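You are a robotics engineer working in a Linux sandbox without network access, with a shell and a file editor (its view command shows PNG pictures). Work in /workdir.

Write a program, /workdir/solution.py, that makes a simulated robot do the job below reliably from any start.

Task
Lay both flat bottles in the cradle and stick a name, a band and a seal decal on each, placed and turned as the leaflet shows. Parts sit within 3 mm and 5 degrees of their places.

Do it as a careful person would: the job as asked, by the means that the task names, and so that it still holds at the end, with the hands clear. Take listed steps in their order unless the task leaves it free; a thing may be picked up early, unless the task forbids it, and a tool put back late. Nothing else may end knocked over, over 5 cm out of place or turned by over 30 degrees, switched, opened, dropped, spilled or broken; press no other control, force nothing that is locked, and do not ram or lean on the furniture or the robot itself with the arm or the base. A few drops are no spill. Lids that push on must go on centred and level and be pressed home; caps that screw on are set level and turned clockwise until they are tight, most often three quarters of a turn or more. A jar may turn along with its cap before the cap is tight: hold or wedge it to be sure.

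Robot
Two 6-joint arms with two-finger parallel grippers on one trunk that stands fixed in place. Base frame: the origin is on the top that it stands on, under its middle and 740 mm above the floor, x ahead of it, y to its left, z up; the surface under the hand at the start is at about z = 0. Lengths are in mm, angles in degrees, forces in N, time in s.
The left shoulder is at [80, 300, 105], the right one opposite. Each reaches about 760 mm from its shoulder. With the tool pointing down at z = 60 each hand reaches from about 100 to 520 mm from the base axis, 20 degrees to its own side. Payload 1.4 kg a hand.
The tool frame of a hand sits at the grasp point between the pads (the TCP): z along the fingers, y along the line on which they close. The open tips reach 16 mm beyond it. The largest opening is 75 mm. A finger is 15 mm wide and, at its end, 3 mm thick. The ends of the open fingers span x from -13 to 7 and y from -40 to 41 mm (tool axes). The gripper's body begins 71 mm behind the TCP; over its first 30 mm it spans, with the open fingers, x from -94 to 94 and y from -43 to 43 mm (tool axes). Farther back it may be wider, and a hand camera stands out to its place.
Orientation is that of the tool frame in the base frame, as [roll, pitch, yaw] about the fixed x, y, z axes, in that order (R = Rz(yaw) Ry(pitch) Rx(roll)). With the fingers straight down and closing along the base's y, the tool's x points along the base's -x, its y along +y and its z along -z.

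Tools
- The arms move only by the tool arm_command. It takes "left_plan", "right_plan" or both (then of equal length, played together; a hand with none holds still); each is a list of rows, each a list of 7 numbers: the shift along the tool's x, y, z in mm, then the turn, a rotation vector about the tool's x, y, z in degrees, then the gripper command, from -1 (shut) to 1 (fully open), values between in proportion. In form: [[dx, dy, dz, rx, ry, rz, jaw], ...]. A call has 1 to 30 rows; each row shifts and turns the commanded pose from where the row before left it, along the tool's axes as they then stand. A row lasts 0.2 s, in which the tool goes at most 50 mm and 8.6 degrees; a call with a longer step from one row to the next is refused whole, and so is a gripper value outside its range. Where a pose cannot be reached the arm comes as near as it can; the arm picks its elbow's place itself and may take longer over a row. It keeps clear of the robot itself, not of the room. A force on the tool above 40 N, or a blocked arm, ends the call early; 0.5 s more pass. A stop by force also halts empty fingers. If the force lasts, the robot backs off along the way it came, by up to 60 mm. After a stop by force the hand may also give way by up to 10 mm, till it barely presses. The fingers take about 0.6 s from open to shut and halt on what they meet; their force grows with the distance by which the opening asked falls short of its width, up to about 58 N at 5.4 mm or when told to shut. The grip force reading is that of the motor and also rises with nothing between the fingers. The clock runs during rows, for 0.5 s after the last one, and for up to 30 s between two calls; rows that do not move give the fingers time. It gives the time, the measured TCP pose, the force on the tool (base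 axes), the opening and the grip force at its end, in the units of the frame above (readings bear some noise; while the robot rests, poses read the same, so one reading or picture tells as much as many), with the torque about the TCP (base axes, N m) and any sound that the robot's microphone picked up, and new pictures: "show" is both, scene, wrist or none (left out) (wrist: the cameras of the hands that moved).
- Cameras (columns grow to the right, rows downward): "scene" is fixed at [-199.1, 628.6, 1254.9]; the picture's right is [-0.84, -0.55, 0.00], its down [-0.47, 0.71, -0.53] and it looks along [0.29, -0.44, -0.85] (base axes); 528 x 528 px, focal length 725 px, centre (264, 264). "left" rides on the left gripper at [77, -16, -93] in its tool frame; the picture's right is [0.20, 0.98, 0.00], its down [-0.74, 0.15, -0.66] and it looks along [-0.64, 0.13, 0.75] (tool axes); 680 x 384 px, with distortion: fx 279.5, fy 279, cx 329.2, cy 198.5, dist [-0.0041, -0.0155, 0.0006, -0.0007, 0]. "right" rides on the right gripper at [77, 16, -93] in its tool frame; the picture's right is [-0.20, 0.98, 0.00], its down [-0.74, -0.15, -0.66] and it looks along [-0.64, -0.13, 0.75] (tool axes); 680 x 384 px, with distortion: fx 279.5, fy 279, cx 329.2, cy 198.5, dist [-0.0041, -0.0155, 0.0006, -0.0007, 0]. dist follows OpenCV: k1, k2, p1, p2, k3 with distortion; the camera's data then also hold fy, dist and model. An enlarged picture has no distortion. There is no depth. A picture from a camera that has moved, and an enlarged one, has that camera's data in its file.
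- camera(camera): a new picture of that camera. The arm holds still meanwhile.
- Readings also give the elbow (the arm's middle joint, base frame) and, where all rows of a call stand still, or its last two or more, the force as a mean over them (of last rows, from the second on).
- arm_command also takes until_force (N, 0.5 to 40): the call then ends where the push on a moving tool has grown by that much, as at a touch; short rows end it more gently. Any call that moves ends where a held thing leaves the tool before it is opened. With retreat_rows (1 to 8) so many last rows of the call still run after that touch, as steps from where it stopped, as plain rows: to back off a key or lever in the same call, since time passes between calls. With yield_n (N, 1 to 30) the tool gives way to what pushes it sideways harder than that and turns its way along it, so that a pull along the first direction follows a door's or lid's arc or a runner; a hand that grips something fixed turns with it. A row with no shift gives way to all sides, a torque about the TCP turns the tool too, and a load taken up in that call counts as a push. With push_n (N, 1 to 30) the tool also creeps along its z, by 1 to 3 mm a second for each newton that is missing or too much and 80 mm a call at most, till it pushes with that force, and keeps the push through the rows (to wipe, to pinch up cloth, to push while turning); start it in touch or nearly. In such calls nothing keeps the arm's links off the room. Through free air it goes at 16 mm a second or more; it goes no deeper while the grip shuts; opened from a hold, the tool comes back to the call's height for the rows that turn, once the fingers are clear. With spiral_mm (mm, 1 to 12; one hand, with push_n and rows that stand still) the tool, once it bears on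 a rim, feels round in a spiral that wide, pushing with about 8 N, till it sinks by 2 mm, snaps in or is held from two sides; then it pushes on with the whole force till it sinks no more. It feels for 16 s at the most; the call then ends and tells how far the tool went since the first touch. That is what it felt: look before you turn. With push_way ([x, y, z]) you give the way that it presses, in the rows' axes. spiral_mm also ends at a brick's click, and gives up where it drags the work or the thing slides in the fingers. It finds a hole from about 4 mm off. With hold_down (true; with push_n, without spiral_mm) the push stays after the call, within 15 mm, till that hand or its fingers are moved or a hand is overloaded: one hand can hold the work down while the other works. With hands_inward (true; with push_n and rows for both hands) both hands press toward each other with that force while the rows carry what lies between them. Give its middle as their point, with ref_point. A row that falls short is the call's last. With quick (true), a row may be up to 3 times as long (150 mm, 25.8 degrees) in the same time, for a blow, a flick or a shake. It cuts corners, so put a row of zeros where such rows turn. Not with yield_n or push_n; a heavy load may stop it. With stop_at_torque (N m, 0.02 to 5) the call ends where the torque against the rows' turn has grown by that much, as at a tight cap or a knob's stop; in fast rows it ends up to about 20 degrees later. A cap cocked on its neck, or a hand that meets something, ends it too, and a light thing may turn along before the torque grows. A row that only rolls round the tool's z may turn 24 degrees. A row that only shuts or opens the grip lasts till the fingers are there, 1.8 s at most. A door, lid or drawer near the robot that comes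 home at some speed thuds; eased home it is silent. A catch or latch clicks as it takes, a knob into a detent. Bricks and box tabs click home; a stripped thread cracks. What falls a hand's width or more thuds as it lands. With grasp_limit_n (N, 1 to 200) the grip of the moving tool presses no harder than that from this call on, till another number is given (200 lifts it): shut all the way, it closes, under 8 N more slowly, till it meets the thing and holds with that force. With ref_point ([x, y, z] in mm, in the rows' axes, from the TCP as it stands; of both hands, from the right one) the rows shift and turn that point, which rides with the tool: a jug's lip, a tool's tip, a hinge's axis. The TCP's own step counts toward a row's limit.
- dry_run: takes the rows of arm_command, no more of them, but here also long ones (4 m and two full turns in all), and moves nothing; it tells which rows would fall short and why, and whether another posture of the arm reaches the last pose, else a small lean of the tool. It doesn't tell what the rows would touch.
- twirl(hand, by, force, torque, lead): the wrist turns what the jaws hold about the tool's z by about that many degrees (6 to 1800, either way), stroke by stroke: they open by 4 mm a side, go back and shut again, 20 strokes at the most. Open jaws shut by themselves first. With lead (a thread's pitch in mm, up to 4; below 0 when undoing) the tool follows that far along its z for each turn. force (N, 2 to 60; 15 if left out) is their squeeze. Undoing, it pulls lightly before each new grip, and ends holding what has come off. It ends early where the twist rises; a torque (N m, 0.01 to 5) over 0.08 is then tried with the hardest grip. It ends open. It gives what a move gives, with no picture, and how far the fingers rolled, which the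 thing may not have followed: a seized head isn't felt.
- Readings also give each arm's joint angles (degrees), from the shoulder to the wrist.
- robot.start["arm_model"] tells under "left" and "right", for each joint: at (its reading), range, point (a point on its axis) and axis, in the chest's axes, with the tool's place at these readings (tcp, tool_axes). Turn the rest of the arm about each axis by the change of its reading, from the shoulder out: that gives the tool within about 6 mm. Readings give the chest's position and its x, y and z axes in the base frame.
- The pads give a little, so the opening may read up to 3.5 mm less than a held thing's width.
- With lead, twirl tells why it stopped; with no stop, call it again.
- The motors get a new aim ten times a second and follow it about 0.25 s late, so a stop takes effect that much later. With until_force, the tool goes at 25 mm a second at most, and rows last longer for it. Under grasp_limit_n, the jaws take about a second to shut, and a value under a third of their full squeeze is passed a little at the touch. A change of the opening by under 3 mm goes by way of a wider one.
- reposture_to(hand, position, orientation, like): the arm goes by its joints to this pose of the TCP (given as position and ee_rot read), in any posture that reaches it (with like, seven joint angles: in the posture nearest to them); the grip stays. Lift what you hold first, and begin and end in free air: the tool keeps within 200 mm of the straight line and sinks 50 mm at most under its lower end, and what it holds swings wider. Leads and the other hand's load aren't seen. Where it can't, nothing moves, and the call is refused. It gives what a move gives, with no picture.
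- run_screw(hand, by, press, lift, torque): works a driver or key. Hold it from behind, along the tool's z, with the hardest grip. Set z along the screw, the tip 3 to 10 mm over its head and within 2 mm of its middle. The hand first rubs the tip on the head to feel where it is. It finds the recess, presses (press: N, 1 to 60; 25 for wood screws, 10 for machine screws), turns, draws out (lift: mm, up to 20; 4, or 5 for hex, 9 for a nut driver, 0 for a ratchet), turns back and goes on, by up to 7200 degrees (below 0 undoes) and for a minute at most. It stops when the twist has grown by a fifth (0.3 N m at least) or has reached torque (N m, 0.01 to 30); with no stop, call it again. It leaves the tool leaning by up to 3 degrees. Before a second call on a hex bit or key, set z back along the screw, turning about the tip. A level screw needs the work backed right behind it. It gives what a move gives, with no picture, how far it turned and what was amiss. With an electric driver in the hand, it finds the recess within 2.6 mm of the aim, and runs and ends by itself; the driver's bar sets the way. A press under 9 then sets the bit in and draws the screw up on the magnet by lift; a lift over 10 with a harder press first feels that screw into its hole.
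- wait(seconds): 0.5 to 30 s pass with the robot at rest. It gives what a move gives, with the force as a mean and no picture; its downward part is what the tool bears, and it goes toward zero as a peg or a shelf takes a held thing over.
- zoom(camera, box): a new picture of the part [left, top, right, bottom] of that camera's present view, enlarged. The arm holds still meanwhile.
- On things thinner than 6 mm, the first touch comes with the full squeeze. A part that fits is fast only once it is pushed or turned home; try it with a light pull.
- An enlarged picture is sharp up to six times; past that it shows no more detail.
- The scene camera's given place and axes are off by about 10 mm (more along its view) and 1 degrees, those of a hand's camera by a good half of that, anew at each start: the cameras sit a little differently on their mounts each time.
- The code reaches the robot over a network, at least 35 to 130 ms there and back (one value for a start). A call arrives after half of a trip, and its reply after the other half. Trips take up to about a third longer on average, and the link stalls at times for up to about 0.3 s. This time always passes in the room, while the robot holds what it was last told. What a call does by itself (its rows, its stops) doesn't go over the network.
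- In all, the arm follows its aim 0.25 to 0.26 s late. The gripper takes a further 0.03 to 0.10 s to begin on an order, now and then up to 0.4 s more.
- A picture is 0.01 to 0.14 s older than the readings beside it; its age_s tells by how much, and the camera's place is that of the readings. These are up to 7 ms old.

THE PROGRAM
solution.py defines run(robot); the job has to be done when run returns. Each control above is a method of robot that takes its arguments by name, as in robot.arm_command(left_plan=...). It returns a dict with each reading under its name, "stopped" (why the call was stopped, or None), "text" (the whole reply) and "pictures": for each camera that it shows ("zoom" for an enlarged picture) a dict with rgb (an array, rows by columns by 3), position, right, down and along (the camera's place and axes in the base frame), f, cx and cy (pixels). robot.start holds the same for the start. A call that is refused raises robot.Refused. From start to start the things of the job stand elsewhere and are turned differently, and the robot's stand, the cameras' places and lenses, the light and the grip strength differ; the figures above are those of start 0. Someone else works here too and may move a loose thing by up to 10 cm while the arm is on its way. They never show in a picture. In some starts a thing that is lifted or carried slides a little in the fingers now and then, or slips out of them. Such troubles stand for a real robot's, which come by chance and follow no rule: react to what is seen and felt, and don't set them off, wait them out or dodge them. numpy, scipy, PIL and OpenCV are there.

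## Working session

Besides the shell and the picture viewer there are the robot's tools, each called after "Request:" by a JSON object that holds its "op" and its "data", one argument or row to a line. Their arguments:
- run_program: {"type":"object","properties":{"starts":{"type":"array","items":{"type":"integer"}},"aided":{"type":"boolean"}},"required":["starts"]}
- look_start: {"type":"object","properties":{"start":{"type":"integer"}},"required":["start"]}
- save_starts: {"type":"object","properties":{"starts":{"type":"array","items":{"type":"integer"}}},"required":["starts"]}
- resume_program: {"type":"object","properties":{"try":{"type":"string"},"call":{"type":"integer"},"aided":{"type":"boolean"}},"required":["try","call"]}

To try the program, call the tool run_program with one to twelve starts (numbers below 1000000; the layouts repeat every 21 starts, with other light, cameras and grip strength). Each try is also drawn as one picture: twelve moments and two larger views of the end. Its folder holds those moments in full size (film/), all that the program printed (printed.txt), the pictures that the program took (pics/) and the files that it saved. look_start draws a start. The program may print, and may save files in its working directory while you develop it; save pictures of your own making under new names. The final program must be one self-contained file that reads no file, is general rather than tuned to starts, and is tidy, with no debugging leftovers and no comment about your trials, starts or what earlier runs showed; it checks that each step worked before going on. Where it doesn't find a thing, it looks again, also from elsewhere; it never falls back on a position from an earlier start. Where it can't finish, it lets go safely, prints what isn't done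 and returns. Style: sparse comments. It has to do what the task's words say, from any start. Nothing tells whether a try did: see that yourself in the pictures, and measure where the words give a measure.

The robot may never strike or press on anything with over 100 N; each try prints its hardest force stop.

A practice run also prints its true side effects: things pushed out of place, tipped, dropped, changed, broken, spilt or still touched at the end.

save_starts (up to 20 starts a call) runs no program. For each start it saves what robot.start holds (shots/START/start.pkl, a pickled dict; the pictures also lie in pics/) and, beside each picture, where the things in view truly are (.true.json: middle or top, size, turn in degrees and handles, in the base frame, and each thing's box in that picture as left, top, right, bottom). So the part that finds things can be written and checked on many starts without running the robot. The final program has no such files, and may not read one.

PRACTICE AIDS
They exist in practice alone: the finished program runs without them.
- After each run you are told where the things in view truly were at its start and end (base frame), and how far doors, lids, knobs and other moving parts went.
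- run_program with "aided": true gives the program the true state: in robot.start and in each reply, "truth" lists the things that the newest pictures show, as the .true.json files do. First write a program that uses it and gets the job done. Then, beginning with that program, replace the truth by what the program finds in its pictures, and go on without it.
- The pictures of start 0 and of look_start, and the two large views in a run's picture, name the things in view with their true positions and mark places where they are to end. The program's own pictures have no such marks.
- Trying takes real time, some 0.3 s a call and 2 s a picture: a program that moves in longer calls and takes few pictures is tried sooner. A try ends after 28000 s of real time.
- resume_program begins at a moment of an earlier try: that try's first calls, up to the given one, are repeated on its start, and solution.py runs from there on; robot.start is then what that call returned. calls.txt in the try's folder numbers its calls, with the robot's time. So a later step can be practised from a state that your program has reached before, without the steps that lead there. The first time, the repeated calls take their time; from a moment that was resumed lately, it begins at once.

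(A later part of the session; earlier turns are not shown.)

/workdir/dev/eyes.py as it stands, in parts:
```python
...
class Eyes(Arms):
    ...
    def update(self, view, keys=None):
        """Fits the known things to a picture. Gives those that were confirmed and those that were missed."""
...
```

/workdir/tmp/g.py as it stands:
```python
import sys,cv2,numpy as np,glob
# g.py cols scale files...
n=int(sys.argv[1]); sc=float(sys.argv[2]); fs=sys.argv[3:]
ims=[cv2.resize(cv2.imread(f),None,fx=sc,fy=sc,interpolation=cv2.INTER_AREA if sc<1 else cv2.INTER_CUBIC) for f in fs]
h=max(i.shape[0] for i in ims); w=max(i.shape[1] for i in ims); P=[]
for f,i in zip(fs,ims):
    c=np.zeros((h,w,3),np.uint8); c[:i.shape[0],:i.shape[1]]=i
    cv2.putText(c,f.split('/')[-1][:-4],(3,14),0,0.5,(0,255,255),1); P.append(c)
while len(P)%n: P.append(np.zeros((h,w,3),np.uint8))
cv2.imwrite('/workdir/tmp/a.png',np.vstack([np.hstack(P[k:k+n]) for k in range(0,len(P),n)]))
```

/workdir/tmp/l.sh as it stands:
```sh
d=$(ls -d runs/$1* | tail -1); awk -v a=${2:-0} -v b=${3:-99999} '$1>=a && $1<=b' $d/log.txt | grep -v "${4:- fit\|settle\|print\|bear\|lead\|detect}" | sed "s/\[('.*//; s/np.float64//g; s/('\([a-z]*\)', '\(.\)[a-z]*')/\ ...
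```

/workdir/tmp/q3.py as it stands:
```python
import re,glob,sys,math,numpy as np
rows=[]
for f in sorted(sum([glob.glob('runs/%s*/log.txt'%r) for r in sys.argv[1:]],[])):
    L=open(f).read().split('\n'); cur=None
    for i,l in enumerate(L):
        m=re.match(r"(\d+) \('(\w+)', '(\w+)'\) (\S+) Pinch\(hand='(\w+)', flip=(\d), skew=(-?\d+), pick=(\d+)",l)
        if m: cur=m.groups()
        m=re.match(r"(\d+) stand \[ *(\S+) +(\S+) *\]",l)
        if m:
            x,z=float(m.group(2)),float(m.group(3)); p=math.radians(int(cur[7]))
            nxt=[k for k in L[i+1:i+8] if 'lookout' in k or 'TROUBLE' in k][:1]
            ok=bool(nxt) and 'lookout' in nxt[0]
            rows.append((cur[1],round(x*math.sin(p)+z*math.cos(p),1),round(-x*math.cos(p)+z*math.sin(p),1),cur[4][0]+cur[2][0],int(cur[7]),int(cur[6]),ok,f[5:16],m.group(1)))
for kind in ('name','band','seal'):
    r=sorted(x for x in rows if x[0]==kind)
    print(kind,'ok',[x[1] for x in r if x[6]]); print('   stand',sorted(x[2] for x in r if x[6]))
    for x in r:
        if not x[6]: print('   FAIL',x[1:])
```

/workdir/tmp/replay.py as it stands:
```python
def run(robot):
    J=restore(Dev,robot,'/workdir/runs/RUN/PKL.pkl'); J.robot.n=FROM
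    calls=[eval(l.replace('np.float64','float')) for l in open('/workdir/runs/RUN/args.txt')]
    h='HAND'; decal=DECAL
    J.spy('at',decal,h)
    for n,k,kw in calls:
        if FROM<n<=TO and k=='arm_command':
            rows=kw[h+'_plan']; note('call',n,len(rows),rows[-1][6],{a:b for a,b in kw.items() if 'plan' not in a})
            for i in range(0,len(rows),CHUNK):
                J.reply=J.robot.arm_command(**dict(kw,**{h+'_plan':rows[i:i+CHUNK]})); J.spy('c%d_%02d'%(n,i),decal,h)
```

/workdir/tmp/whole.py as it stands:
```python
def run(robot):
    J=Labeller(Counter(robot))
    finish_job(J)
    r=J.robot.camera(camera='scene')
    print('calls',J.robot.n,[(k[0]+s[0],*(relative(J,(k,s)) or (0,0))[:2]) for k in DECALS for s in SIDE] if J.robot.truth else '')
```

```bash
cd /workdir; python tmp/q3.py 101; grep "fit\|detect" runs/101_start81/log.txt | awk '$1>=17 && $1<=40' | sed "s/np.float64//g; s/('\([a-z]*\)', '\(.\)[a-z]*')/\1-\2/g; s/  */ /g" | cut -c1-140 | head -40; ls runs/101_start81/ov | tr '\n' ' '
```

```text
name ok [-0.4, -0.2, 0.1, 0.3, 0.4, 0.5, 0.6, 0.6, 0.6, 0.7, 0.8, 0.9, 0.9, 1.0, 1.3, 1.9, 2.3, 2.5, 3.3]
   stand [11.3, 11.5, 11.7, 11.9, 12.0, 12.2, 12.2, 12.3, 12.3, 12.3, 12.4, 12.9, 13.0, 13.0, 13.1, 13.1, 13.6, 13.7, 13.9]
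band ok [-1.9, 0.4, 0.5, 0.6, 0.6, 0.9, 0.9, 1.1, 1.4, 1.6, 1.6, 1.7, 2.5, 3.4, 3.7, 3.9, 4.1, 8.0, 10.0]
   stand [5.6, 5.7, 5.8, 5.9, 6.0, 6.4, 6.5, 6.6, 6.6, 6.9, 6.9, 7.0, 7.1, 7.2, 7.3, 7.6, 7.6, 7.8, 8.0]
seal ok [-1.6, -0.3, 0.0, 0.3, 0.7, 0.7, 0.8, 0.8, 0.9, 1.1, 1.2, 1.3, 1.3, 1.4, 1.6, 2.7, 4.0, 4.4, 6.1]
   stand [3.5, 4.1, 4.2, 4.5, 4.8, 4.8, 4.9, 5.0, 5.2, 5.3, 5.4, 5.5, 5.9, 6.2, 6.5, 6.5, 6.6, 6.8, 6.9]
   FAIL (-3.9, 6.5, 'll', 50, 0, False, '101_start72', '510')
23 fit {feeder-l: [30, 37]} 4.8
23 detect ('cradle',) [177. 54. 0.] 0.0 216 286 [185.87 52.58 -0.56]
23 detect bottle-r [188.4 -15.45 -0.56] 26.0 0 74 [188.4 -15.45 -0.56]
23 fit {('cradle',): [39, 143]} 5.0
23 detect feeder-r [ 276. -210. 20.] 0.0 112 133 [ 272.19 -209.46 21. ]
23 detect bottle-r [186.39 -16.93 -0.83] 26.0 0 16 [186.39 -16.93 -0.83]
23 fit {('cradle',): [63, 83], feeder-r: [180, 200]} 9.2
23 detect bottle-r [ 240. -384. 15.] 0.0 76 80 [ 240.47 -382.84 16.12]
23 detect bottle-r [ 214.89 -390.73 -165. ] 0.0 68 80 [ 215. -390.26 -163.96]
23 detect bottle-r [178.02 -23.99 -1.9 ] 26.0 0 1 [178.02 -23.99 -1.9 ]
23 fit {('cradle',): [1, 6], feeder-r: [6, 27], bottle-r: [91, 98]} 3.4
23 fit {bottle-r: [88, 98]} 1.9
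25 fit {('cradle',): [232, 296], feeder-l: [128, 176], bottle-l: [9, 48]} 9.0
25 fit {('cradle',): [235, 296], feeder-l: [132, 177]} 8.2
27 fit {('cradle',): [257, 303], feeder-l: [20, 36], feeder-r: [120, 146], bottle-l: [7, 52]} 4.2
27 fit {('cradle',): [256, 303], feeder-l: [18, 35], feeder-r: [120, 146]} 4.2
30 fit {('cradle',): [50, 309], feeder-l: [0, 19], feeder-r: [55, 168], bottle-r: [3, 67]} 7.2
30 fit {('cradle',): [49, 300], feeder-r: [72, 165], bottle-r: [1, 66]} 10.2
30 fit {('cradle',): [49, 301], feeder-r: [71, 165]} 9.9
30 fit {feeder-r: [56, 168]} 5.6
32 fit {('cradle',): [1, 284], feeder-l: [10, 184], bottle-l: [0, 30]} 0.5
32 fit {('cradle',): [1, 284], feeder-l: [10, 184]} 0.5
32 fit {feeder-l: [10, 184]} 0.6
32 fit {('cradle',): [4, 6], feeder-r: [19, 28], bottle-r: [101, 103]} 2.4
32 fit {('cradle',): [63, 84], feeder-r: [177, 200], bottle-r: [69, 79]} 3.6
32 fit {('cradle',): [146, 170], feeder-r: [110, 131], bottle-r: [16, 24]} 2.7
32 fit {('cradle',): [209, 249], feeder-l: [30, 38], feeder-r: [14, 14]} 1.3
32 fit {('cradle',): [223, 294], feeder-l: [163, 177], bottle-l: [41, 49]} 5.2
32 fit {('cradle',): [257, 303], feeder-l: [22, 36], feeder-r: [120, 145], bottle-l: [43, 53]} 4.8
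32 fit {bottle-l: [42, 78]} 0.4
32 fit {feeder-l: [0, 16], bottle-l: [34, 63]} 3.9
32 fit {bottle-l: [34, 63]} 3.9
32 fit {('cradle',): [76, 107], feeder-l: [103, 115], feeder-r: [83, 107], bottle-l: [56, 101], bottle-r: [43, 49]} 8.6
32 fit {('cradle',): [30, 221], feeder-l: [4, 151], feeder-r: [30, 57], bottle-r: [0, 35]} 6.5
32 fit {('cradle',): [33, 223], feeder-l: [3, 152], feeder-r: [26, 57]} 6.0
32 fit {('cradle',): [30, 224], feeder-r: [13, 58]} 2.6
32 fit {feeder-r: [15, 57]} 0.1
32 fit {('cradle',): [35, 299], feeder-l: [0, 19], feeder-r: [81, 161], bottle-r: [4, 64]} 1.9
32 fit {('cradle',): [35, 299], feeder-r: [82, 161], bottle-r: [4, 64]} 1.9
32 fit {('cradle',): [35, 300], feeder-r: [83, 161]} 2.0
014.jpg 023.jpg 025.jpg 027.jpg 030.jpg 032.jpg 034.jpg 036.jpg 038.jpg 040.jpg 041.jpg 041print.jpg 043.jpg 044.jpg 044print.jpg 046.jpg 048.jpg 050.jpg 053.jpg 
```

```bash
cd /workdir; grep "fingers\|leaflet" runs/101_start81/log.txt; d=runs/101_start81/ov; python tmp/g.py 2 1.0 $d/023.jpg $d/027.jpg $d/030.jpg $d/032.jpg; grep "fit\|detect" runs/101_start81/log.txt | awk '$1<=14' | sed "s/np.float64//g; s/('\([a-z]*\)', '\(.\)[a-z]*')/\1-\2/g; s/  */ /g" | cut -c1-140
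```

```text
14 fingers left 47 48 [ 2.13  1.93 -2.11 -0.09  0.04 -0.42]
23 fingers right 54 54 [-5.12  2.95 13.11 -0.18 -0.25  0.24]
23 leaflet 0.6 (np.float64(417.0), np.float64(174.0), -9)
32 fingers right 54 54 [-4.49  4.11 13.07  0.36 -0.53  0.19]
32 fingers left 48 48 [ 1.03  2.39 -2.23  0.08  0.47 -0.58]
14 detect ('cradle',) [198. 99. 0.] 0.0 111 265 [200.26 93.84 -1.36]
14 detect bottle-r [ 255. -267. 15.] 0.0 26 38 [ 255.27 -269.45 14.42]
14 detect bottle-r [ 229.89 -273.73 -165. ] 0.0 26 39 [ 229.25 -276.58 -165.31]
14 detect feeder-l [300. 228. 15.] 0.0 105 116 [301.93 219.86 12.49]
14 detect feeder-r [ 285. -150. 20.] 0.0 47 117 [ 289.51 -157.22 21.41]
14 detect bottle-l [303. 429. 45.] 0.0 58 98 [298.63 428.78 44.44]
14 detect bottle-l [ 284.62 410.62 -135. ] 0.0 61 98 [ 279.4 412.02 -135.46]
14 detect bottle-r [ 270. -294. 20.] 0.0 20 64 [ 269.54 -295.55 19.58]
14 detect bottle-r [ 245.57 -302.89 -160. ] 0.0 20 64 [ 245.73 -304.61 -160.32]
14 fit {feeder-l: [0, 23], bottle-l: [20, 68]} 0.3
14 fit {bottle-l: [20, 68]} 0.3
14 fit {bottle-l: [35, 76]} 1.6
```

View /workdir/tmp/a.png

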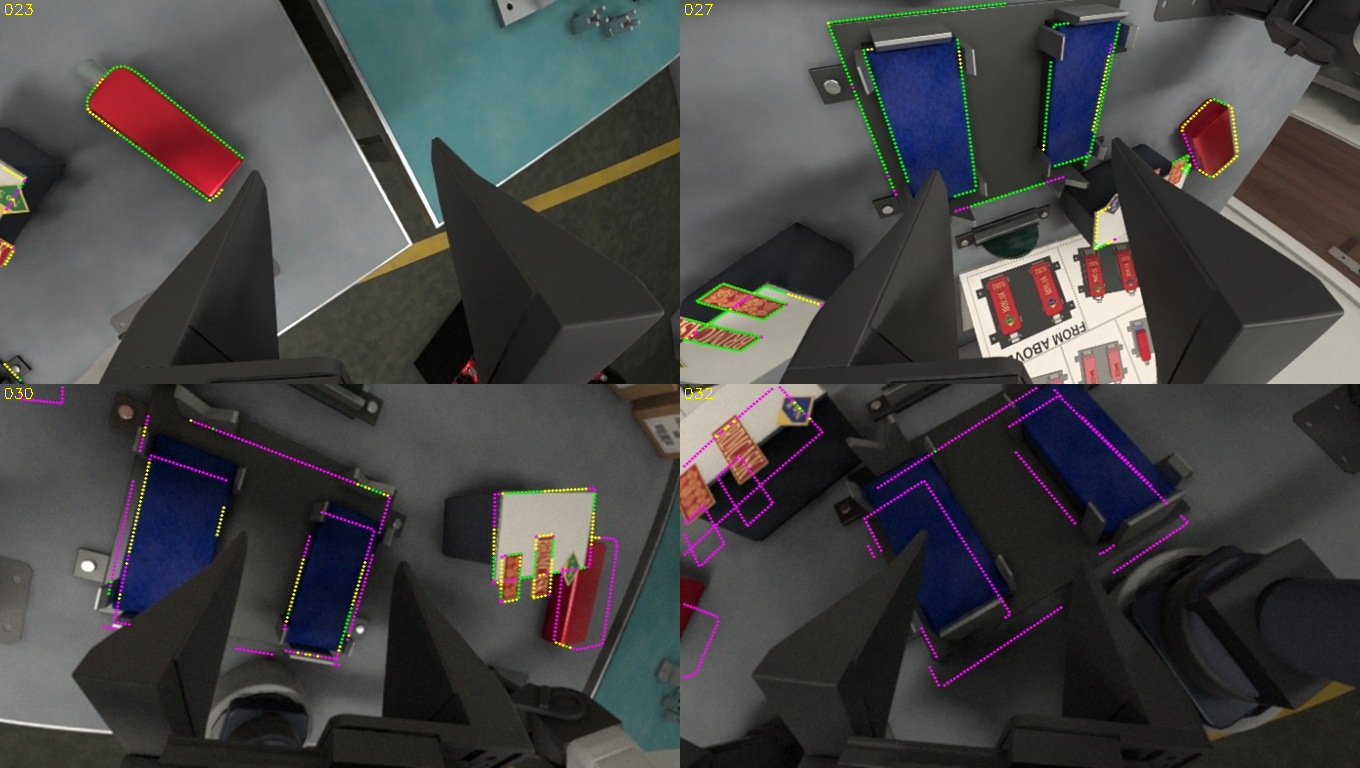

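```bash
cd /workdir; sh tmp/l.sh 101_start78 85 135 "print\|lead\|try\|settle" | cut -c1-150 | head -50; ls runs/101_start78/ov | awk '$1+0>=90 && $1+0<135' | tr '\n' ' '
```

```text
91 fit {('cradle',): [82, 101], feeder-l: [65, 100], feeder-r: [5, 8], held-l: [109, 111]} 2.6
91 held [-0.9 -0.07 -5.48 -0.1 -2.11 -0.28]
97 fit {('cradle',): [106, 170], feeder-l: [84, 94], feeder-r: [145, 159], bottle-l: [114, 120]} 2.6
97 seat error left [ 1.5 0.46 0. -0.03]
100 fit {bottle-r: [137, 151]} 3.0
100 seat error right [ 120.84 -252.76 -26. -29.88]
100 grasp (0.0, Grasp(hand='right', flip=0, lean=0, along=-10))
105 fit {feeder-r: [13, 13], bottle-r: [79, 143]} 1.5
107 fit {feeder-r: [12, 12], bottle-r: [77, 141]} 0.8
109 fit {bottle-r: [94, 162]} 3.4
117 fit {held-r: [81, 116]} 0.3
117 held [-0.05 -0.06 -0.39 0.05 0.27 -0.23]
120 fit {('cradle',): [4, 15], feeder-r: [15, 27], bottle-l: [51, 51], held-r: [81, 117]} 2.2
120 fit {feeder-r: [15, 27], bottle-l: [51, 51], held-r: [81, 117]} 2.1
120 held [-0.01 0.01 -0.23 -0.01 0.29 -0.26]
124 fit {('cradle',): [2, 13], feeder-r: [12, 16], bottle-l: [42, 46], held-r: [81, 117]} 0.4
124 fit {feeder-r: [12, 16], bottle-l: [41, 46], held-r: [81, 117]} 0.4
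124 held [ 0.01 0.03 -0.16 -0.02 0.27 -0.26]
130 fit {('cradle',): [2, 12], feeder-r: [4, 4], bottle-l: [35, 36], held-r: [81, 117]} 0.2
130 fit {bottle-l: [34, 36], held-r: [81, 117]} 0.1
130 held [ 0.03 0.03 -0.17 -0.02 0.24 -0.25]
091.jpg 097.jpg 100.jpg 105.jpg 107.jpg 109.jpg 117.jpg 120.jpg 124.jpg 130.jpg 
```

```bash
cd /workdir; sh tmp/l.sh 101_start78 131 160 "print\|lead\|try\|settle" | cut -c1-150 | head -14; d=runs/101_start78/ov; ls $d | awk '$1+0>=131 && $1+0<160' | tr '\n' ' '; python tmp/g.py 2 0.9 $d/100.jpg $d/109.jpg $d/117.jpg $d/130.jpg
```

```text
137 fit {('cradle',): [0, 5], bottle-l: [26, 30], held-r: [1, 117]} 3.2
137 fit {bottle-l: [26, 30]} 3.0
137 fit {('cradle',): [0, 5], bottle-l: [26, 30], held-r: [82, 118]} 1.5
137 held [-0.27 0.03 -0.71 0.06 4.52 -0.2 ]
148 fit {('cradle',): [45, 111], feeder-r: [71, 83], bottle-l: [1, 1], bottle-r: [22, 139]} 2.4
148 fit {('cradle',): [45, 111], feeder-r: [72, 84]} 2.0
148 detect bottle-r [ 123. -129. 0.] 0.0 38 125 [ 125.29 -133.83 -0.05]
148 detect bottle-r [ 97. -129. -180.] 0.0 39 124 [ 98.15 -134.16 -180.58]
148 detect bottle-r [ 183.65 -132.66 -1.08] 26.0 25 138 [ 182.96 -131.63 -0.37]
150 fit {('cradle',): [42, 92], feeder-r: [130, 147], bottle-l: [48, 53]} 1.4
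150 detect bottle-r [ 99. -129. 0.] 0.0 42 90 [ 102.3 -132.82 -0.11]
150 detect bottle-r [ 73. -129. -180.] 0.0 38 86 [ 75.64 -132.86 -180.22]
150 detect bottle-r [ 183.71 -132.59 -1.04] 26.0 22 64 [ 183.66 -131.53 -1.71]
152 fit {('cradle',): [52, 78], feeder-r: [195, 228]} 2.8
137.jpg 148.jpg 150.jpg 152.jpg 154.jpg 156.jpg 158.jpg 
```

View /workdir/tmp/a.png

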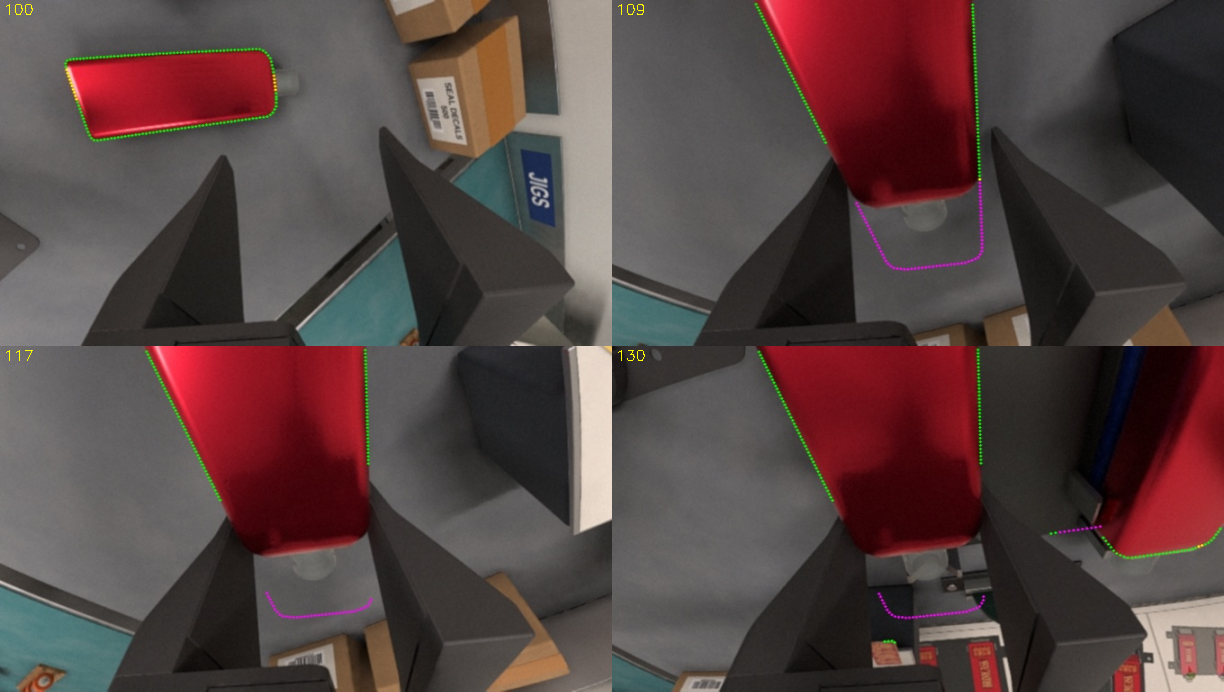

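```bash
cd /workdir; grep -n "band', 'right'" runs/101_start75/log.txt | sed "s/\[('.*//; s/np.float64//g; s/('\([a-z]*\)', '\(.\)[a-z]*')/\1-\2/g; s/  */ /g" | cut -d: -f2 | cut -c1-150; sh tmp/l.sh 101_start75 480 560 "print\|lead\|try\|settle\|cradle" | grep "fit\|pin\|bear\|let" | cut -c1-120 | head -20
```

```text
44 print band-r 0.0
47 print band-r 8.4
421 measure r band-r 0.89 [-0.39 0.34 0.05] 1.0 true None 
421 band-r 8.41 Pinch(hand='left', flip=1, skew=-15, pick=50, lay=50)
441 measure l band-r 0.13 [0. 0. 0.] 0.0 true None 
463 measure r band-r 0.93 [2.47 0.6 0.37] 0.7 true ([4.0, 0.0], 0, 65.0, 0) 
470 measure r band-r 0.94 [ 2.29 -3.34 -0.65] 0.4 true ([3.0, -3.0], -1, 63.0, 0) 
483 measure r band-r 0.94 [ 1.83 -3.37 -0.96] 0.3 true ([1.0, -3.0], -1, 60.0, 0) 
495 measure r band-r 0.94 [ 1.89 -3.35 -0.93] 0.3 true ([1.0, -3.0], -1, 60.0, 0) 
502 measure r band-r 0.94 [ 1.89 -3.37 -0.95] 0.4 true ([1.0, -3.0], -1, 60.0, 0) 
511 measure r band-r 0.94 [ 1.89 -3.36 -1. ] 0.4 true ([1.0, -3.0], -1, 60.0, 0) 
522 measure r band-r 0.94 [ 1.9 -3.38 -1.01] 0.3 true ([1.0, -3.0], -1, 60.0, 0) 
534 measure r band-r 0.94 [ 1.97 -3.35 -1. ] 0.4 true ([1.0, -3.0], -1, 60.0, 0) 
544 measure r band-r 0.94 [ 1.98 -3.37 -1.01] 0.3 true ([1.0, -3.0], -1, 60.0, 0) 
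553 measure r band-r 0.94 [ 1.99 -3.37 -1.07] 0.4 true ([1.0, -3.0], -1, 60.0, 0) 
569 measure r band-r 0.89 [ 2.12 -3.23 -0.96] 1.0 true ([1.0, -3.0], -1, 60.0, 0) 
834 measure r band-r 0.95 [ 2.17 -3.13 -0.9 ] 1.0 true ([2.0, -3.0], -1, 60.0, 0) 
480 bear [0.0, 0.1, 6.3] [-0.1 0.9 -2.5 0.3 -0.4 -0.1]
483 fit {bottle-r: [73, 83]} 0.6
493 bear [0.4, 0.7, 6.2] [ 0.3 1.2 -2.6 0.5 -0.4 0. ]
495 fit {bottle-r: [75, 83]} 0.0
500 bear [-0.2, -1.0, 6.5] [ 0.2 0.7 -2. 0.4 -0.3 0. ]
502 fit {bottle-r: [77, 84]} 0.0
509 bear [-0.4, 1.0, 6.5] [-0.1 2. -3.2 0.7 -0.4 -0. ]
511 fit {bottle-r: [83, 93]} 0.0
520 bear [0.3, 1.1, 7.2] [ 0.4 4.9 -6.6 1.8 -0.2 0.2]
522 fit {bottle-r: [92, 94]} 0.1
532 bear [-0.3, 0.1, -0.2] [ -1.7 18.6 -26.6 6.3 -0.1 0.6]
534 fit {bottle-r: [92, 94]} 0.1
542 bear [-0.8, 0.8, 0.9] [ -0.4 17.9 -26.4 6. -0. 0.8]
544 fit {bottle-r: [92, 94]} 0.2
551 bear [0.1, 0.0, 3.0] [ -1.4 18.3 -25.4 5.8 -0.3 0.9]
553 fit {bottle-r: [92, 94]} 0.0
553 pin 139 (0.0, (0, 0, 120, (21.17688671999945), 20.67020171318336, 0.0))
557 fit {feeder-l: [37, 37], bottle-l: [7, 13], bottle-r: [66, 81]} 1.5
560 bear [0.5, 0.2, 11.5] [-1.5 0.7 -0.3 0.1 0.2 0.2]
560 let go [-57.94 -24.05] 3.0 20 9 [-61.39 -26.94] [[-61.4, -26.9], [-61.4, -26.9], [-61.4, -26.9], [-61.4, -26.9]]
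```

```bash
cd /workdir; sh tmp/l.sh 101_start75 428 483 "print\|lead\|fit" | cut -c1-130
```

```text
428 try [-0.9 -0.4 -0.5 0.1 -0.3 0.2]
428 settle 1 [-0.9 -0.4 -0.5 0.1 -0.3 0.2]
430 try [-0.7 -0.2 0.9 -0. -0.1 0.1]
430 settle 0 [-0.7 -0.2 0.9 -0. -0.1 0.1]
432 try [-1.3 0.3 -0.3 0.1 0.1 0.1]
433 try [-0.2 0.6 -0.4 -0.1 0.3 0.1]
433 settle 1 [-0.2 0.6 -0.4 -0.1 0.3 0.1]
434 try [-0.6 -1.3 -0.3 0.2 -0.1 0.1]
435 try [-0.7 -1.2 -0.2 0.2 -0.3 -0.1]
436 try [-0.1 -1.1 -0.3 0.1 -0.1 0. ]
437 try [-0.2 -0.1 -0.2 0.2 -0.1 0.1]
437 settle 3 [-0.2 -0.1 -0.2 0.2 -0.1 0.1]
439 stand [-1.26 7.51] 6.566026443126035
441 measure l band-r 0.13 [0. 0. 0.] 0.0 true None 
443 lookout 61.02033194335158
447 try [ 0.7 -0.2 1.7 -0.2 -0.1 -0.1]
448 try [ 0.2 1.4 0.7 0.4 -0.2 0.1]
449 try [ 0.8 -0.1 0.5 0.2 -0.1 0.1]
449 settle 2 [ 0.8 -0.1 0.5 0.2 -0.1 0.1]
451 try [ 1.2 -2.3 -1.1 -0.1 0. -0.2]
452 try [-0.2 -0.4 -1.1 0.2 -0.1 0. ]
452 settle 1 [-0.2 -0.4 -1.1 0.2 -0.1 0. ]
454 try [-1.7 -0.2 -0.8 0. 0.1 0.1]
455 try [-0.8 -0.5 -0.9 -0.1 -0. -0.2]
456 try [ 0.7 -0.7 -0.5 -0. 0.3 -0.1]
457 try [-0.6 -0.4 -0.4 0. -0. -0.1]
458 try [-0.1 0.6 -0.5 0.2 0.2 0. ]
459 try [ 0.1 0.3 -0.5 0.3 0.3 0.2]
459 settle 5 [ 0.1 0.3 -0.5 0.3 0.3 0.2]
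461 bear [0.4, 1.5, 6.8] [ 0.3 2.1 -3.3 0.6 -0.3 -0.1]
463 measure r band-r 0.93 [2.47 0.6 0.37] 0.7 true ([4.0, 0.0], 0, 65.0, 0) 
463 now [ 0.25 0.69 0.85 0.2 -0.37 -0.04] aim [0. 0. 0. 0. 0. 0.]
464 stopped: stopped in row 15 (left hand): the held thing left the tool; the commanded pose is now the measured one
465 try [ 1.4 16.1 3.7 -0.1 0.2 -0.4]
465 settle 0 [ 1.4 16.1 3.7 -0.1 0.2 -0.4]
467 bear [0.1, -0.3, 7.4] [ 0.1 2.8 -5.5 0.9 -0.4 0. ]
470 measure r band-r 0.94 [ 2.29 -3.34 -0.65] 0.4 true ([3.0, -3.0], -1, 63.0, 0) 
470 now [-5.13 -4.65 -1.35 -0.16 -0.1 -1.22] aim [-2.34 -0.24 1.35 0. 0. -0.39]
471 stopped: stopped in row 8 (left hand): the held thing left the tool; the commanded pose is now the measured one
472 try [-4. 0.5 -2.6 -0.1 -0.1 0.4]
473 try [-1. -0.1 -0.5 0.2 -0.1 0.7]
474 try [ 1. -0.7 -0.8 0. 0. 0.3]
475 try [-0.9 -0.2 -0.6 0.1 -0.3 0.4]
476 try [ 0.9 -0.5 -1.1 -0.1 -0.2 0.1]
477 try [ 0.5 -1.5 -0.8 -0.2 -0.2 0.1]
478 try [-0.6 -0.1 -0.7 0. -0.3 0.2]
478 settle 6 [-0.6 -0.1 -0.7 0. -0.3 0.2]
480 bear [0.0, 0.1, 6.3] [-0.1 0.9 -2.5 0.3 -0.4 -0.1]
483 measure r band-r 0.94 [ 1.83 -3.37 -0.96] 0.3 true ([1.0, -3.0], -1, 60.0, 0) 
483 now [-4.18 1.3 -1.54 0.43 -0.46 0.11] aim [-6.07 0.64 -0.85 0. 0. -0.14]
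```

```bash
cd /workdir; d=runs/101_start75/ov; ls $d | awk '$1+0>=452 && $1+0<484' | tr '\n' ' '; grep "^(464," runs/101_start75/args.txt | python -c "
import sys,numpy as np
r=np.array(eval(sys.stdin.read())[2]['left_plan']); print(len(r)); print(np.cumsum(r[:,:3],0).round(0).astype(int).tolist())"; grep -c "left the tool" runs/*/log.txt | grep -v ":0"; python tmp/g.py 3 0.8 $d/454.jpg $d/463.jpg $d/465.jpg $d/470.jpg $d/472.jpg $d/483.jpg
```

```text
454.jpg 463.jpg 463match.jpg 465.jpg 470.jpg 470match.jpg 472.jpg 483.jpg 483match.jpg 26
[[-1, -6, -2], [0, -12, -8], [0, -13, -9], [1, -16, -12], [1, -17, -13], [3, -20, -13], [3, -22, -14], [4, -24, -15], [4, -27, -16], [3, -23, -10], [2, -25, -10], [5, -32, -19], [5, -34, -21], [4, -30, -12], [4, -31, -10], [4, -26, -7], [3, -25, -5], [5, -29, -12], [2, -26, -14], [0, -23, -15], [0, -21, -14], [2, -20, -15], [3, -18, -15], [3, -16, -15], [3, -12, -14], [3, -12, -14]]
runs/031_start4/log.txt:1
runs/049_start4/log.txt:1
runs/061_start3/log.txt:2
runs/087_start52/log.txt:2
runs/101_start67/log.txt:1
runs/101_start70/log.txt:2
runs/101_start72/log.txt:1
runs/101_start74/log.txt:2
runs/101_start75/log.txt:2
```

View /workdir/tmp/a.png

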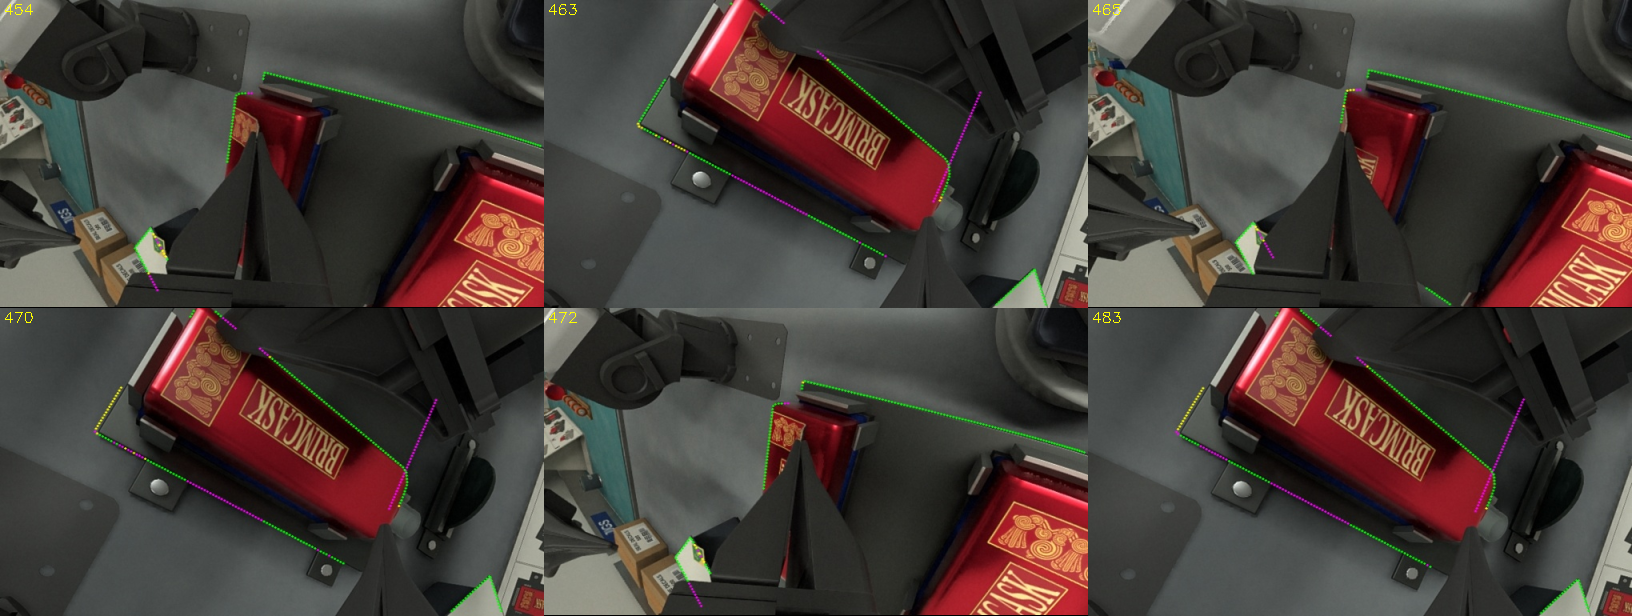

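```bash
cd /workdir; for r in 061_start3 087_start52 101_start67 101_start70 101_start72 101_start74; do echo == $r; grep -B3 -A4 "left the tool" <(grep -v " fit\| try\|detect\|settle" runs/$r/log.txt) | sed "s/\[('.*//; s/np.float64//g; s/('\([a-z]*\)', '\(.\)[a-z]*')/\1-\2/g; s/  */ /g; s/; the commanded.*//" | cut -c1-120 | uniq | head -16; done
```

```text
== 061_start3
47 print seal-r 24.1
49 seat error left [111.27 284.67 -26. -8.11]
49 grasp (0.0, Grasp(hand='left', flip=0, lean=0, along=-10))
62 stopped: stopped in row 7 (left hand): the held thing left the tool
62 TROUBLE the bottle couldn't be lifted
73 seat error left [111.51 282.78 -26. -7.98]
73 grasp (0.0, Grasp(hand='left', flip=0, lean=0, along=-10))
--
1821 held [ 0.28 -0.09 0.42 -0.09 -0.33 -0.24]
1831 seat error left [ 4.72 -0.13 0. 0.24]
1831 grasp (0.0, Grasp(hand='left', flip=0, lean=0, along=-10))
1855 stopped: stopped in row 7 (left hand): the held thing left the tool
1855 TROUBLE the bottle couldn't be lifted
1872 seat error left [ 5.14 -0.8 0. 0.18]
1872 grasp (0.0, Grasp(hand='left', flip=0, lean=0, along=-10))
== 087_start52
544 bear [-0.2, -0.7, 4.6] [-0.5 3.5 -5.3 1.1 -0.1 0.1]
546 measure r band-r 0.9 [-1.05 -0.96 -0.14] -0.0 true ([1.0, -1.0], 0, 65.0, 0) 
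546 now [-4.03 -2.06 -0.84 -0.13 0.01 -0.5 ] aim [-2.22 0.16 0.26 0. 0. -0.26]
547 stopped: stopped in row 10 (left hand): the held thing left the tool
553 bear [-0.2, -0.7, 6.0] [-1.2 3.5 -6.9 1.4 -0.2 0. ]
555 measure r band-r 0.9 [ 2.16 -0.3 -0.1 ] 0.3 true ([3.0, 0.0], 0, 62.0, 0) 
555 now [-5.11 -1.29 -4.11 0.15 0.69 -0.4 ] aim [-1.74 0.09 -0.34 0. 0. -0.26]
565 bear [0.6, 0.2, 7.3] [-1. 3.3 -5. 1. -0. 0.1]
567 measure r band-r 0.9 [ 1.79 -0.11 0.26] 0.4 true ([1.0, 0.0], 0, 61.0, 0) 
567 now [-7.66 -0.28 -4.2 0.35 0.12 0.2 ] aim [-4.96 0.28 -3.61 0. 0. -0.18]
568 stopped: stopped in row 6 (left hand): the held thing left the tool
577 bear [0.2, -1.5, 4.7] [-0.6 1. -1.5 0.4 -0.1 -0.1]
579 measure r band-r 0.9 [ 1.83 -0.11 0.33] 0.3 true ([1.0, 0.0], 0, 60.0, 0) 
579 now [-7.52 1.03 -3.87 0.25 -0.12 -0.18] aim [-6.95 0.8 -3.7 0. 0. -0.19]
589 bear [-1.3, -0.8, 5.6] [-1.6 2. -2.8 0.6 -0. -0.1]
== 101_start67
99 seat error right [ 102.7 -326.71 -26. 18.63]
99 grasp (0.0, Grasp(hand='right', flip=0, lean=0, along=-10))
112 held [ 0.52 -0.01 -0.04 0.11 -0.02 0. ]
113 stopped: stopped in row 8 (right hand): the held thing left the tool
113 TROUBLE the right arm was stopped on its way
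119 seat error right [ 143.15 -300.3 -26. 22.99]
119 grasp (8.5, Grasp(hand='right', flip=1, lean=-18, along=-10))
== 101_start70
226 bear [0.6, 0.5, 5.2] [-2.2 0.3 -2.1 0.1 0.5 -0.1]
228 measure l name-l 0.88 [ 1.86 -0. 0.51] 0.2 true ([7.0, 0.0], 1, 69.0, 0) 
228 now [-0.21 0.38 -0.49 0.04 0.07 0.3 ] aim [0. 0. 0. 0. 0. 0.]
229 stopped: stopped in row 10 (right hand): the held thing left the tool
238 bear [-0.2, 1.1, 3.4] [-4.1 -0.1 -6. -0. 1.4 -0.3]
241 measure l name-l 0.89 [ 5.7 -1.7 -0.22] 0.2 true ([7.0, -1.0], 0, 65.0, 0) 
241 now [-5.05 -1.61 -4.09 -0.07 1.03 -0.61] aim [-1.96 0.21 0.01 0. 0. -0.36]
250 bear [-1.0, 0.6, 2.1] [-5. 0.2 -6.9 -0.2 1.5 -0.2]
251 stopped: stopped in row 4 (right hand): the held thing left the tool
251 bear [0.0, 0.4, 0.6] [-0.4 -0.7 -2.4 -0.3 0.3 -0.3]
252 bear [-0.4, 0.8, 6.5] [-2.2 0.4 -1.6 0.1 0.5 -0. ]
255 measure l name-l 0.9 [-1.08 0.5 -0.36] -0.3 true ([-1.0, 1.0], 0, 60.0, 0) 
255 pin 34 (4.800000000000001, (12, 30, 30, (25.035550675293308), 24.83309362467665, 0.0))
== 101_start72
485 measure r seal-l 0.97 [ 0.07 -0.2 0.09] 1.0 true None 
485 seal-l 21.230517433506485 Pinch(hand='left', flip=0, skew=0, pick=50, lay=45)
510 stand [-7.12 2.47] 6.469172842138377
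511 stopped: stopped in row 12 (left hand): the held thing left the tool
513 TROUBLE seal-l the decal doesn't come off
523 measure r seal-l 0.13 [0. 0. 0.] 0.0 true None 
528 measure r seal-l 0.18 [0. 0. 0.] 0.0 true None 
533 measure r seal-l 0.33 [-12. -12.33 50.86] 1.0 true None 
== 101_start74
102 TROUBLE the bottle isn't where it was
105 seat error right [ 166.78 -281.24 -26. 32.57]
105 grasp (10.5, Grasp(hand='right', flip=0, lean=18, along=-10))
119 stopped: stopped in row 7 (right hand): the held thing left the tool
119 TROUBLE the bottle couldn't be lifted
129 seat error right [ 170.05 -278.17 -26. 31.82]
129 grasp (13.5, Grasp(hand='right', flip=0, lean=-18, along=8))
143 held [ 0.45 -0.22 0.14 0.16 0. -0.11]
144 stopped: stopped in row 7 (right hand): the held thing left the tool
144 TROUBLE the right arm was stopped on its way
150 seat error right [ 181.63 -251.12 -26. 30.87]
150 grasp ((16.15260913507851), Grasp(hand='right', flip=0, lean=0, along=-30))
```

```bash
cd /workdir; cat > tmp/q4.py <<'E'
import re,glob,sys,math,numpy as np
np.set_printoptions(precision=1,suppress=True,linewidth=150)
num=lambda s:np.array([float(x) for x in re.findall(r'-?\d+\.?\d*(?:e-?\d+)?',s)])
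def lays(pre):
  out=[]
  for f in sorted(sum([glob.glob('runs/%s*/log.txt'%r) for r in pre],[])):
    cur=None
    for l in open(f):
        l=l.replace('np.float64','')
        m=re.match(r"(\d+) \('(\w+)', '(\w+)'\) (\S+) Pinch\(hand='(\w+)', flip=(\d), skew=(-?\d+), pick=(\d+), lay=(\d+)",l)
        if m: cur=dict(run=f[5:16],n=m.group(1),kind=m.group(2),side=m.group(3),hand=m.group(5),skew=int(m.group(7)),pick=int(m.group(8)),lay=int(m.group(9)),tries=[],phase=0,bears=[],left=0); out.append(cur); continue
        if not cur: continue
        w=l.split()
        if w[1]=='stand': cur['stand']=num(l)[-1]; cur['phase']=1
        elif w[1]=='lookout' and cur['phase']==1: cur['phase']=2
        elif cur['phase']==2:
            if w[1]=='bear': cur['bears'].append(num(l)[1:])
            elif 'left the tool' in l: cur['left']+=1
            elif w[1]=='measure':
                v=num(l.split(')')[1].split('true')[0])
                if v[0]>0.4 and cur['bears']: cur['tries'].append(dict(off=v[1:4],h=v[4],bear=cur['bears'])); cur['bears']=[]
            elif w[1]=='now': v=num(l)[1:]; cur['tries'][-1].update(now=v[:6],aim=v[6:])
            elif w[1]=='pin': cur['phase']=3
        elif cur['phase']==3 and w[1]=='measure' and num(l.split(')')[1])[0]>0.6: cur['final']=num(l.split(')')[1].split('true')[0])[1:4]; cur['phase']=4
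  return [c for c in out if c['tries']]
if __name__=='__main__':
  L=lays(sys.argv[1:])
  for kind in ('name','band','seal'):
    K=[c for c in L if c['kind']==kind]; F=np.array([c['tries'][0]['off'] for c in K])
    print(kind,len(K),'tries',np.bincount([len(c['tries']) for c in K]),'first mean',F.mean(0),'sd',F.std(0),'dist',np.percentile(np.hypot(*F[:,:2].T),[25,50,75,95]))
    D=np.array([c['tries'][0]['off']-c['tries'][0]['now'][[0,1,5]] for c in K if 'now' in c['tries'][0]]); N=np.array([c['tries'][0]['now'] for c in K if 'now' in c['tries'][0]])
    print('   off-now',D.mean(0),D.std(0),'now',N.mean(0),N.std(0))
    E=np.array([c['final']-c['tries'][-1]['off'] for c in K if 'final' in c]); print('   final-last',E.mean(0),E.std(0),np.abs(E).max(0))
  for c in L:
    s=[t['off'][0]-t['now'][0] for t in c['tries'] if 'now' in t]
    if c['left'] or (len(s)>1 and max(s)-s[0]>2): print(c['run'],c['n'],c['kind'],c['hand'][0],c['lay'],'stand %.1f'%c['stand'],'left',c['left'],np.array(s[:5]),[[float(b[2]) for b in t['bear']] for t in c['tries'][:4]],np.array([t['h'] for t in c['tries'][:4]]))
  B=np.array([t['bear'][-1][2] for c in L for t in c['tries']]); print('bear',np.percentile(B,[5,25,50,75,95]))
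E
python tmp/q4.py 087 101
```

```text
name 38 tries [ 0 13 19  6] first mean [0.8 0.2 0.2] sd [0.9 0.9 0.4] dist [0.8 1.4 1.9 2.4]
   off-now [-0.   0.1  0.2] [0.8 1.1 0.4] now [ 1.2  0.1  0.5  0.  -0.1  0. ] [1.1 1.  1.  0.3 0.2 0.3]
   final-last [ 0.1  0.1 -0.1] [0.3 0.3 0.2] [0.7 0.9 1.1]
band 39 tries [ 0  9 19  5  3  1  0  0  0  1  1] first mean [ 0.8  0.3 -0.1] sd [1.6 1.2 0.4] dist [1.  1.6 2.2 5.2]
   off-now [ 1.   0.6 -0. ] [1.2 1.6 0.3] now [ 0.  -0.3  0.3  0.  -0.1 -0.1] [1.1 1.2 1.5 0.2 0.4 0.3]
   final-last [0.  0.2 0.1] [0.3 0.6 0.2] [1.  2.4 0.6]
seal 39 tries [ 0  4 17  6  7  1  1  2  1] first mean [ 1.6 -0.  -0. ] sd [1.3 2.2 2.1] dist [1.5 2.2 3.  4.7]
   off-now [0.8 0.3 0.1] [1.2 2.3 2.3] now [ 0.9 -0.3  1.   0.1 -0.4 -0.1] [0.9 1.4 1.4 0.3 0.4 0.2]
   final-last [ 0.1 -0.  -0. ] [0.3 0.2 0.5] [1.2 0.6 2.1]
087_start52 491 band l 50 stand 8.6 left 2 [2.9 3.  7.3 9.4 9.3] [[5.4], [4.6], [6.0], [7.3]] [ 0.2 -0.   0.3  0.4]
101_start70 196 name r 65 stand 11.5 left 2 [ 2.1 10.8] [[5.2], [3.4], [2.1, 0.6, 6.5]] [ 0.2  0.2 -0.3]
101_start75 421 band l 50 stand 6.6 left 2 [ 2.2  7.4  6.   8.1 10.4] [[6.8], [7.4], [6.3], [6.2]] [0.7 0.4 0.3 0.3]
bear [3.6 4.9 5.9 6.6 7.7]
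```

```bash
cd /workdir && ls && wc -l dev/*.py tmp/common.py tmp/whole.py && cat go.sh mk.sh && ls runs | tail -15
```

```text
dev
dev_bak1
dev_bak2
dev_bak3
go.sh
mk.sh
old
pics
runs
shots
solution.py
start0
tmp
    90 dev/arm0.py
   209 dev/belief.py
   125 dev/bottles.py
    46 dev/cam.py
   371 dev/decals.py
   121 dev/devtools.py
   100 dev/edge.py
   139 dev/eyes.py
   267 dev/feeders.py
   109 dev/kin.py
    19 dev/layouts.py
     6 dev/load.py
   198 dev/move.py
   262 dev/plan.py
    72 dev/prints.py
   246 dev/rig1.py
   139 dev/room.py
   124 dev/scout.py
   119 dev/things.py
    62 tmp/common.py
     5 tmp/whole.py
  2829 total
cd /workdir; sed 's/^def run(/def run0(/' tmp/exp0.py | cat tmp/common.py - > tmp/exp.py
cat >> tmp/exp.py <<'F'
def run(robot):
    import traceback
    try: run0(robot)
    except Exception as e:
        print('EXC',repr(e)[:200],[(f.name,f.lineno) for f in traceback.extract_tb(e.__traceback__)][-4:])
F
sh mk.sh; python -c "import solution"
cd /workdir; for f in kin room cam edge things prints belief move eyes plan scout bottles feeders decals $EXTRA devtools; do cat dev/$f.py; done > solution.py; cat tmp/exp.py >> solution.py; python -m pyflakes solution.py 2>/dev/null | head
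098_start42
099_start42
100_start42
101_start63
101_start64
101_start66
101_start67
101_start70
101_start71
101_start72
101_start74
101_start75
101_start78
101_start80
101_start81
```

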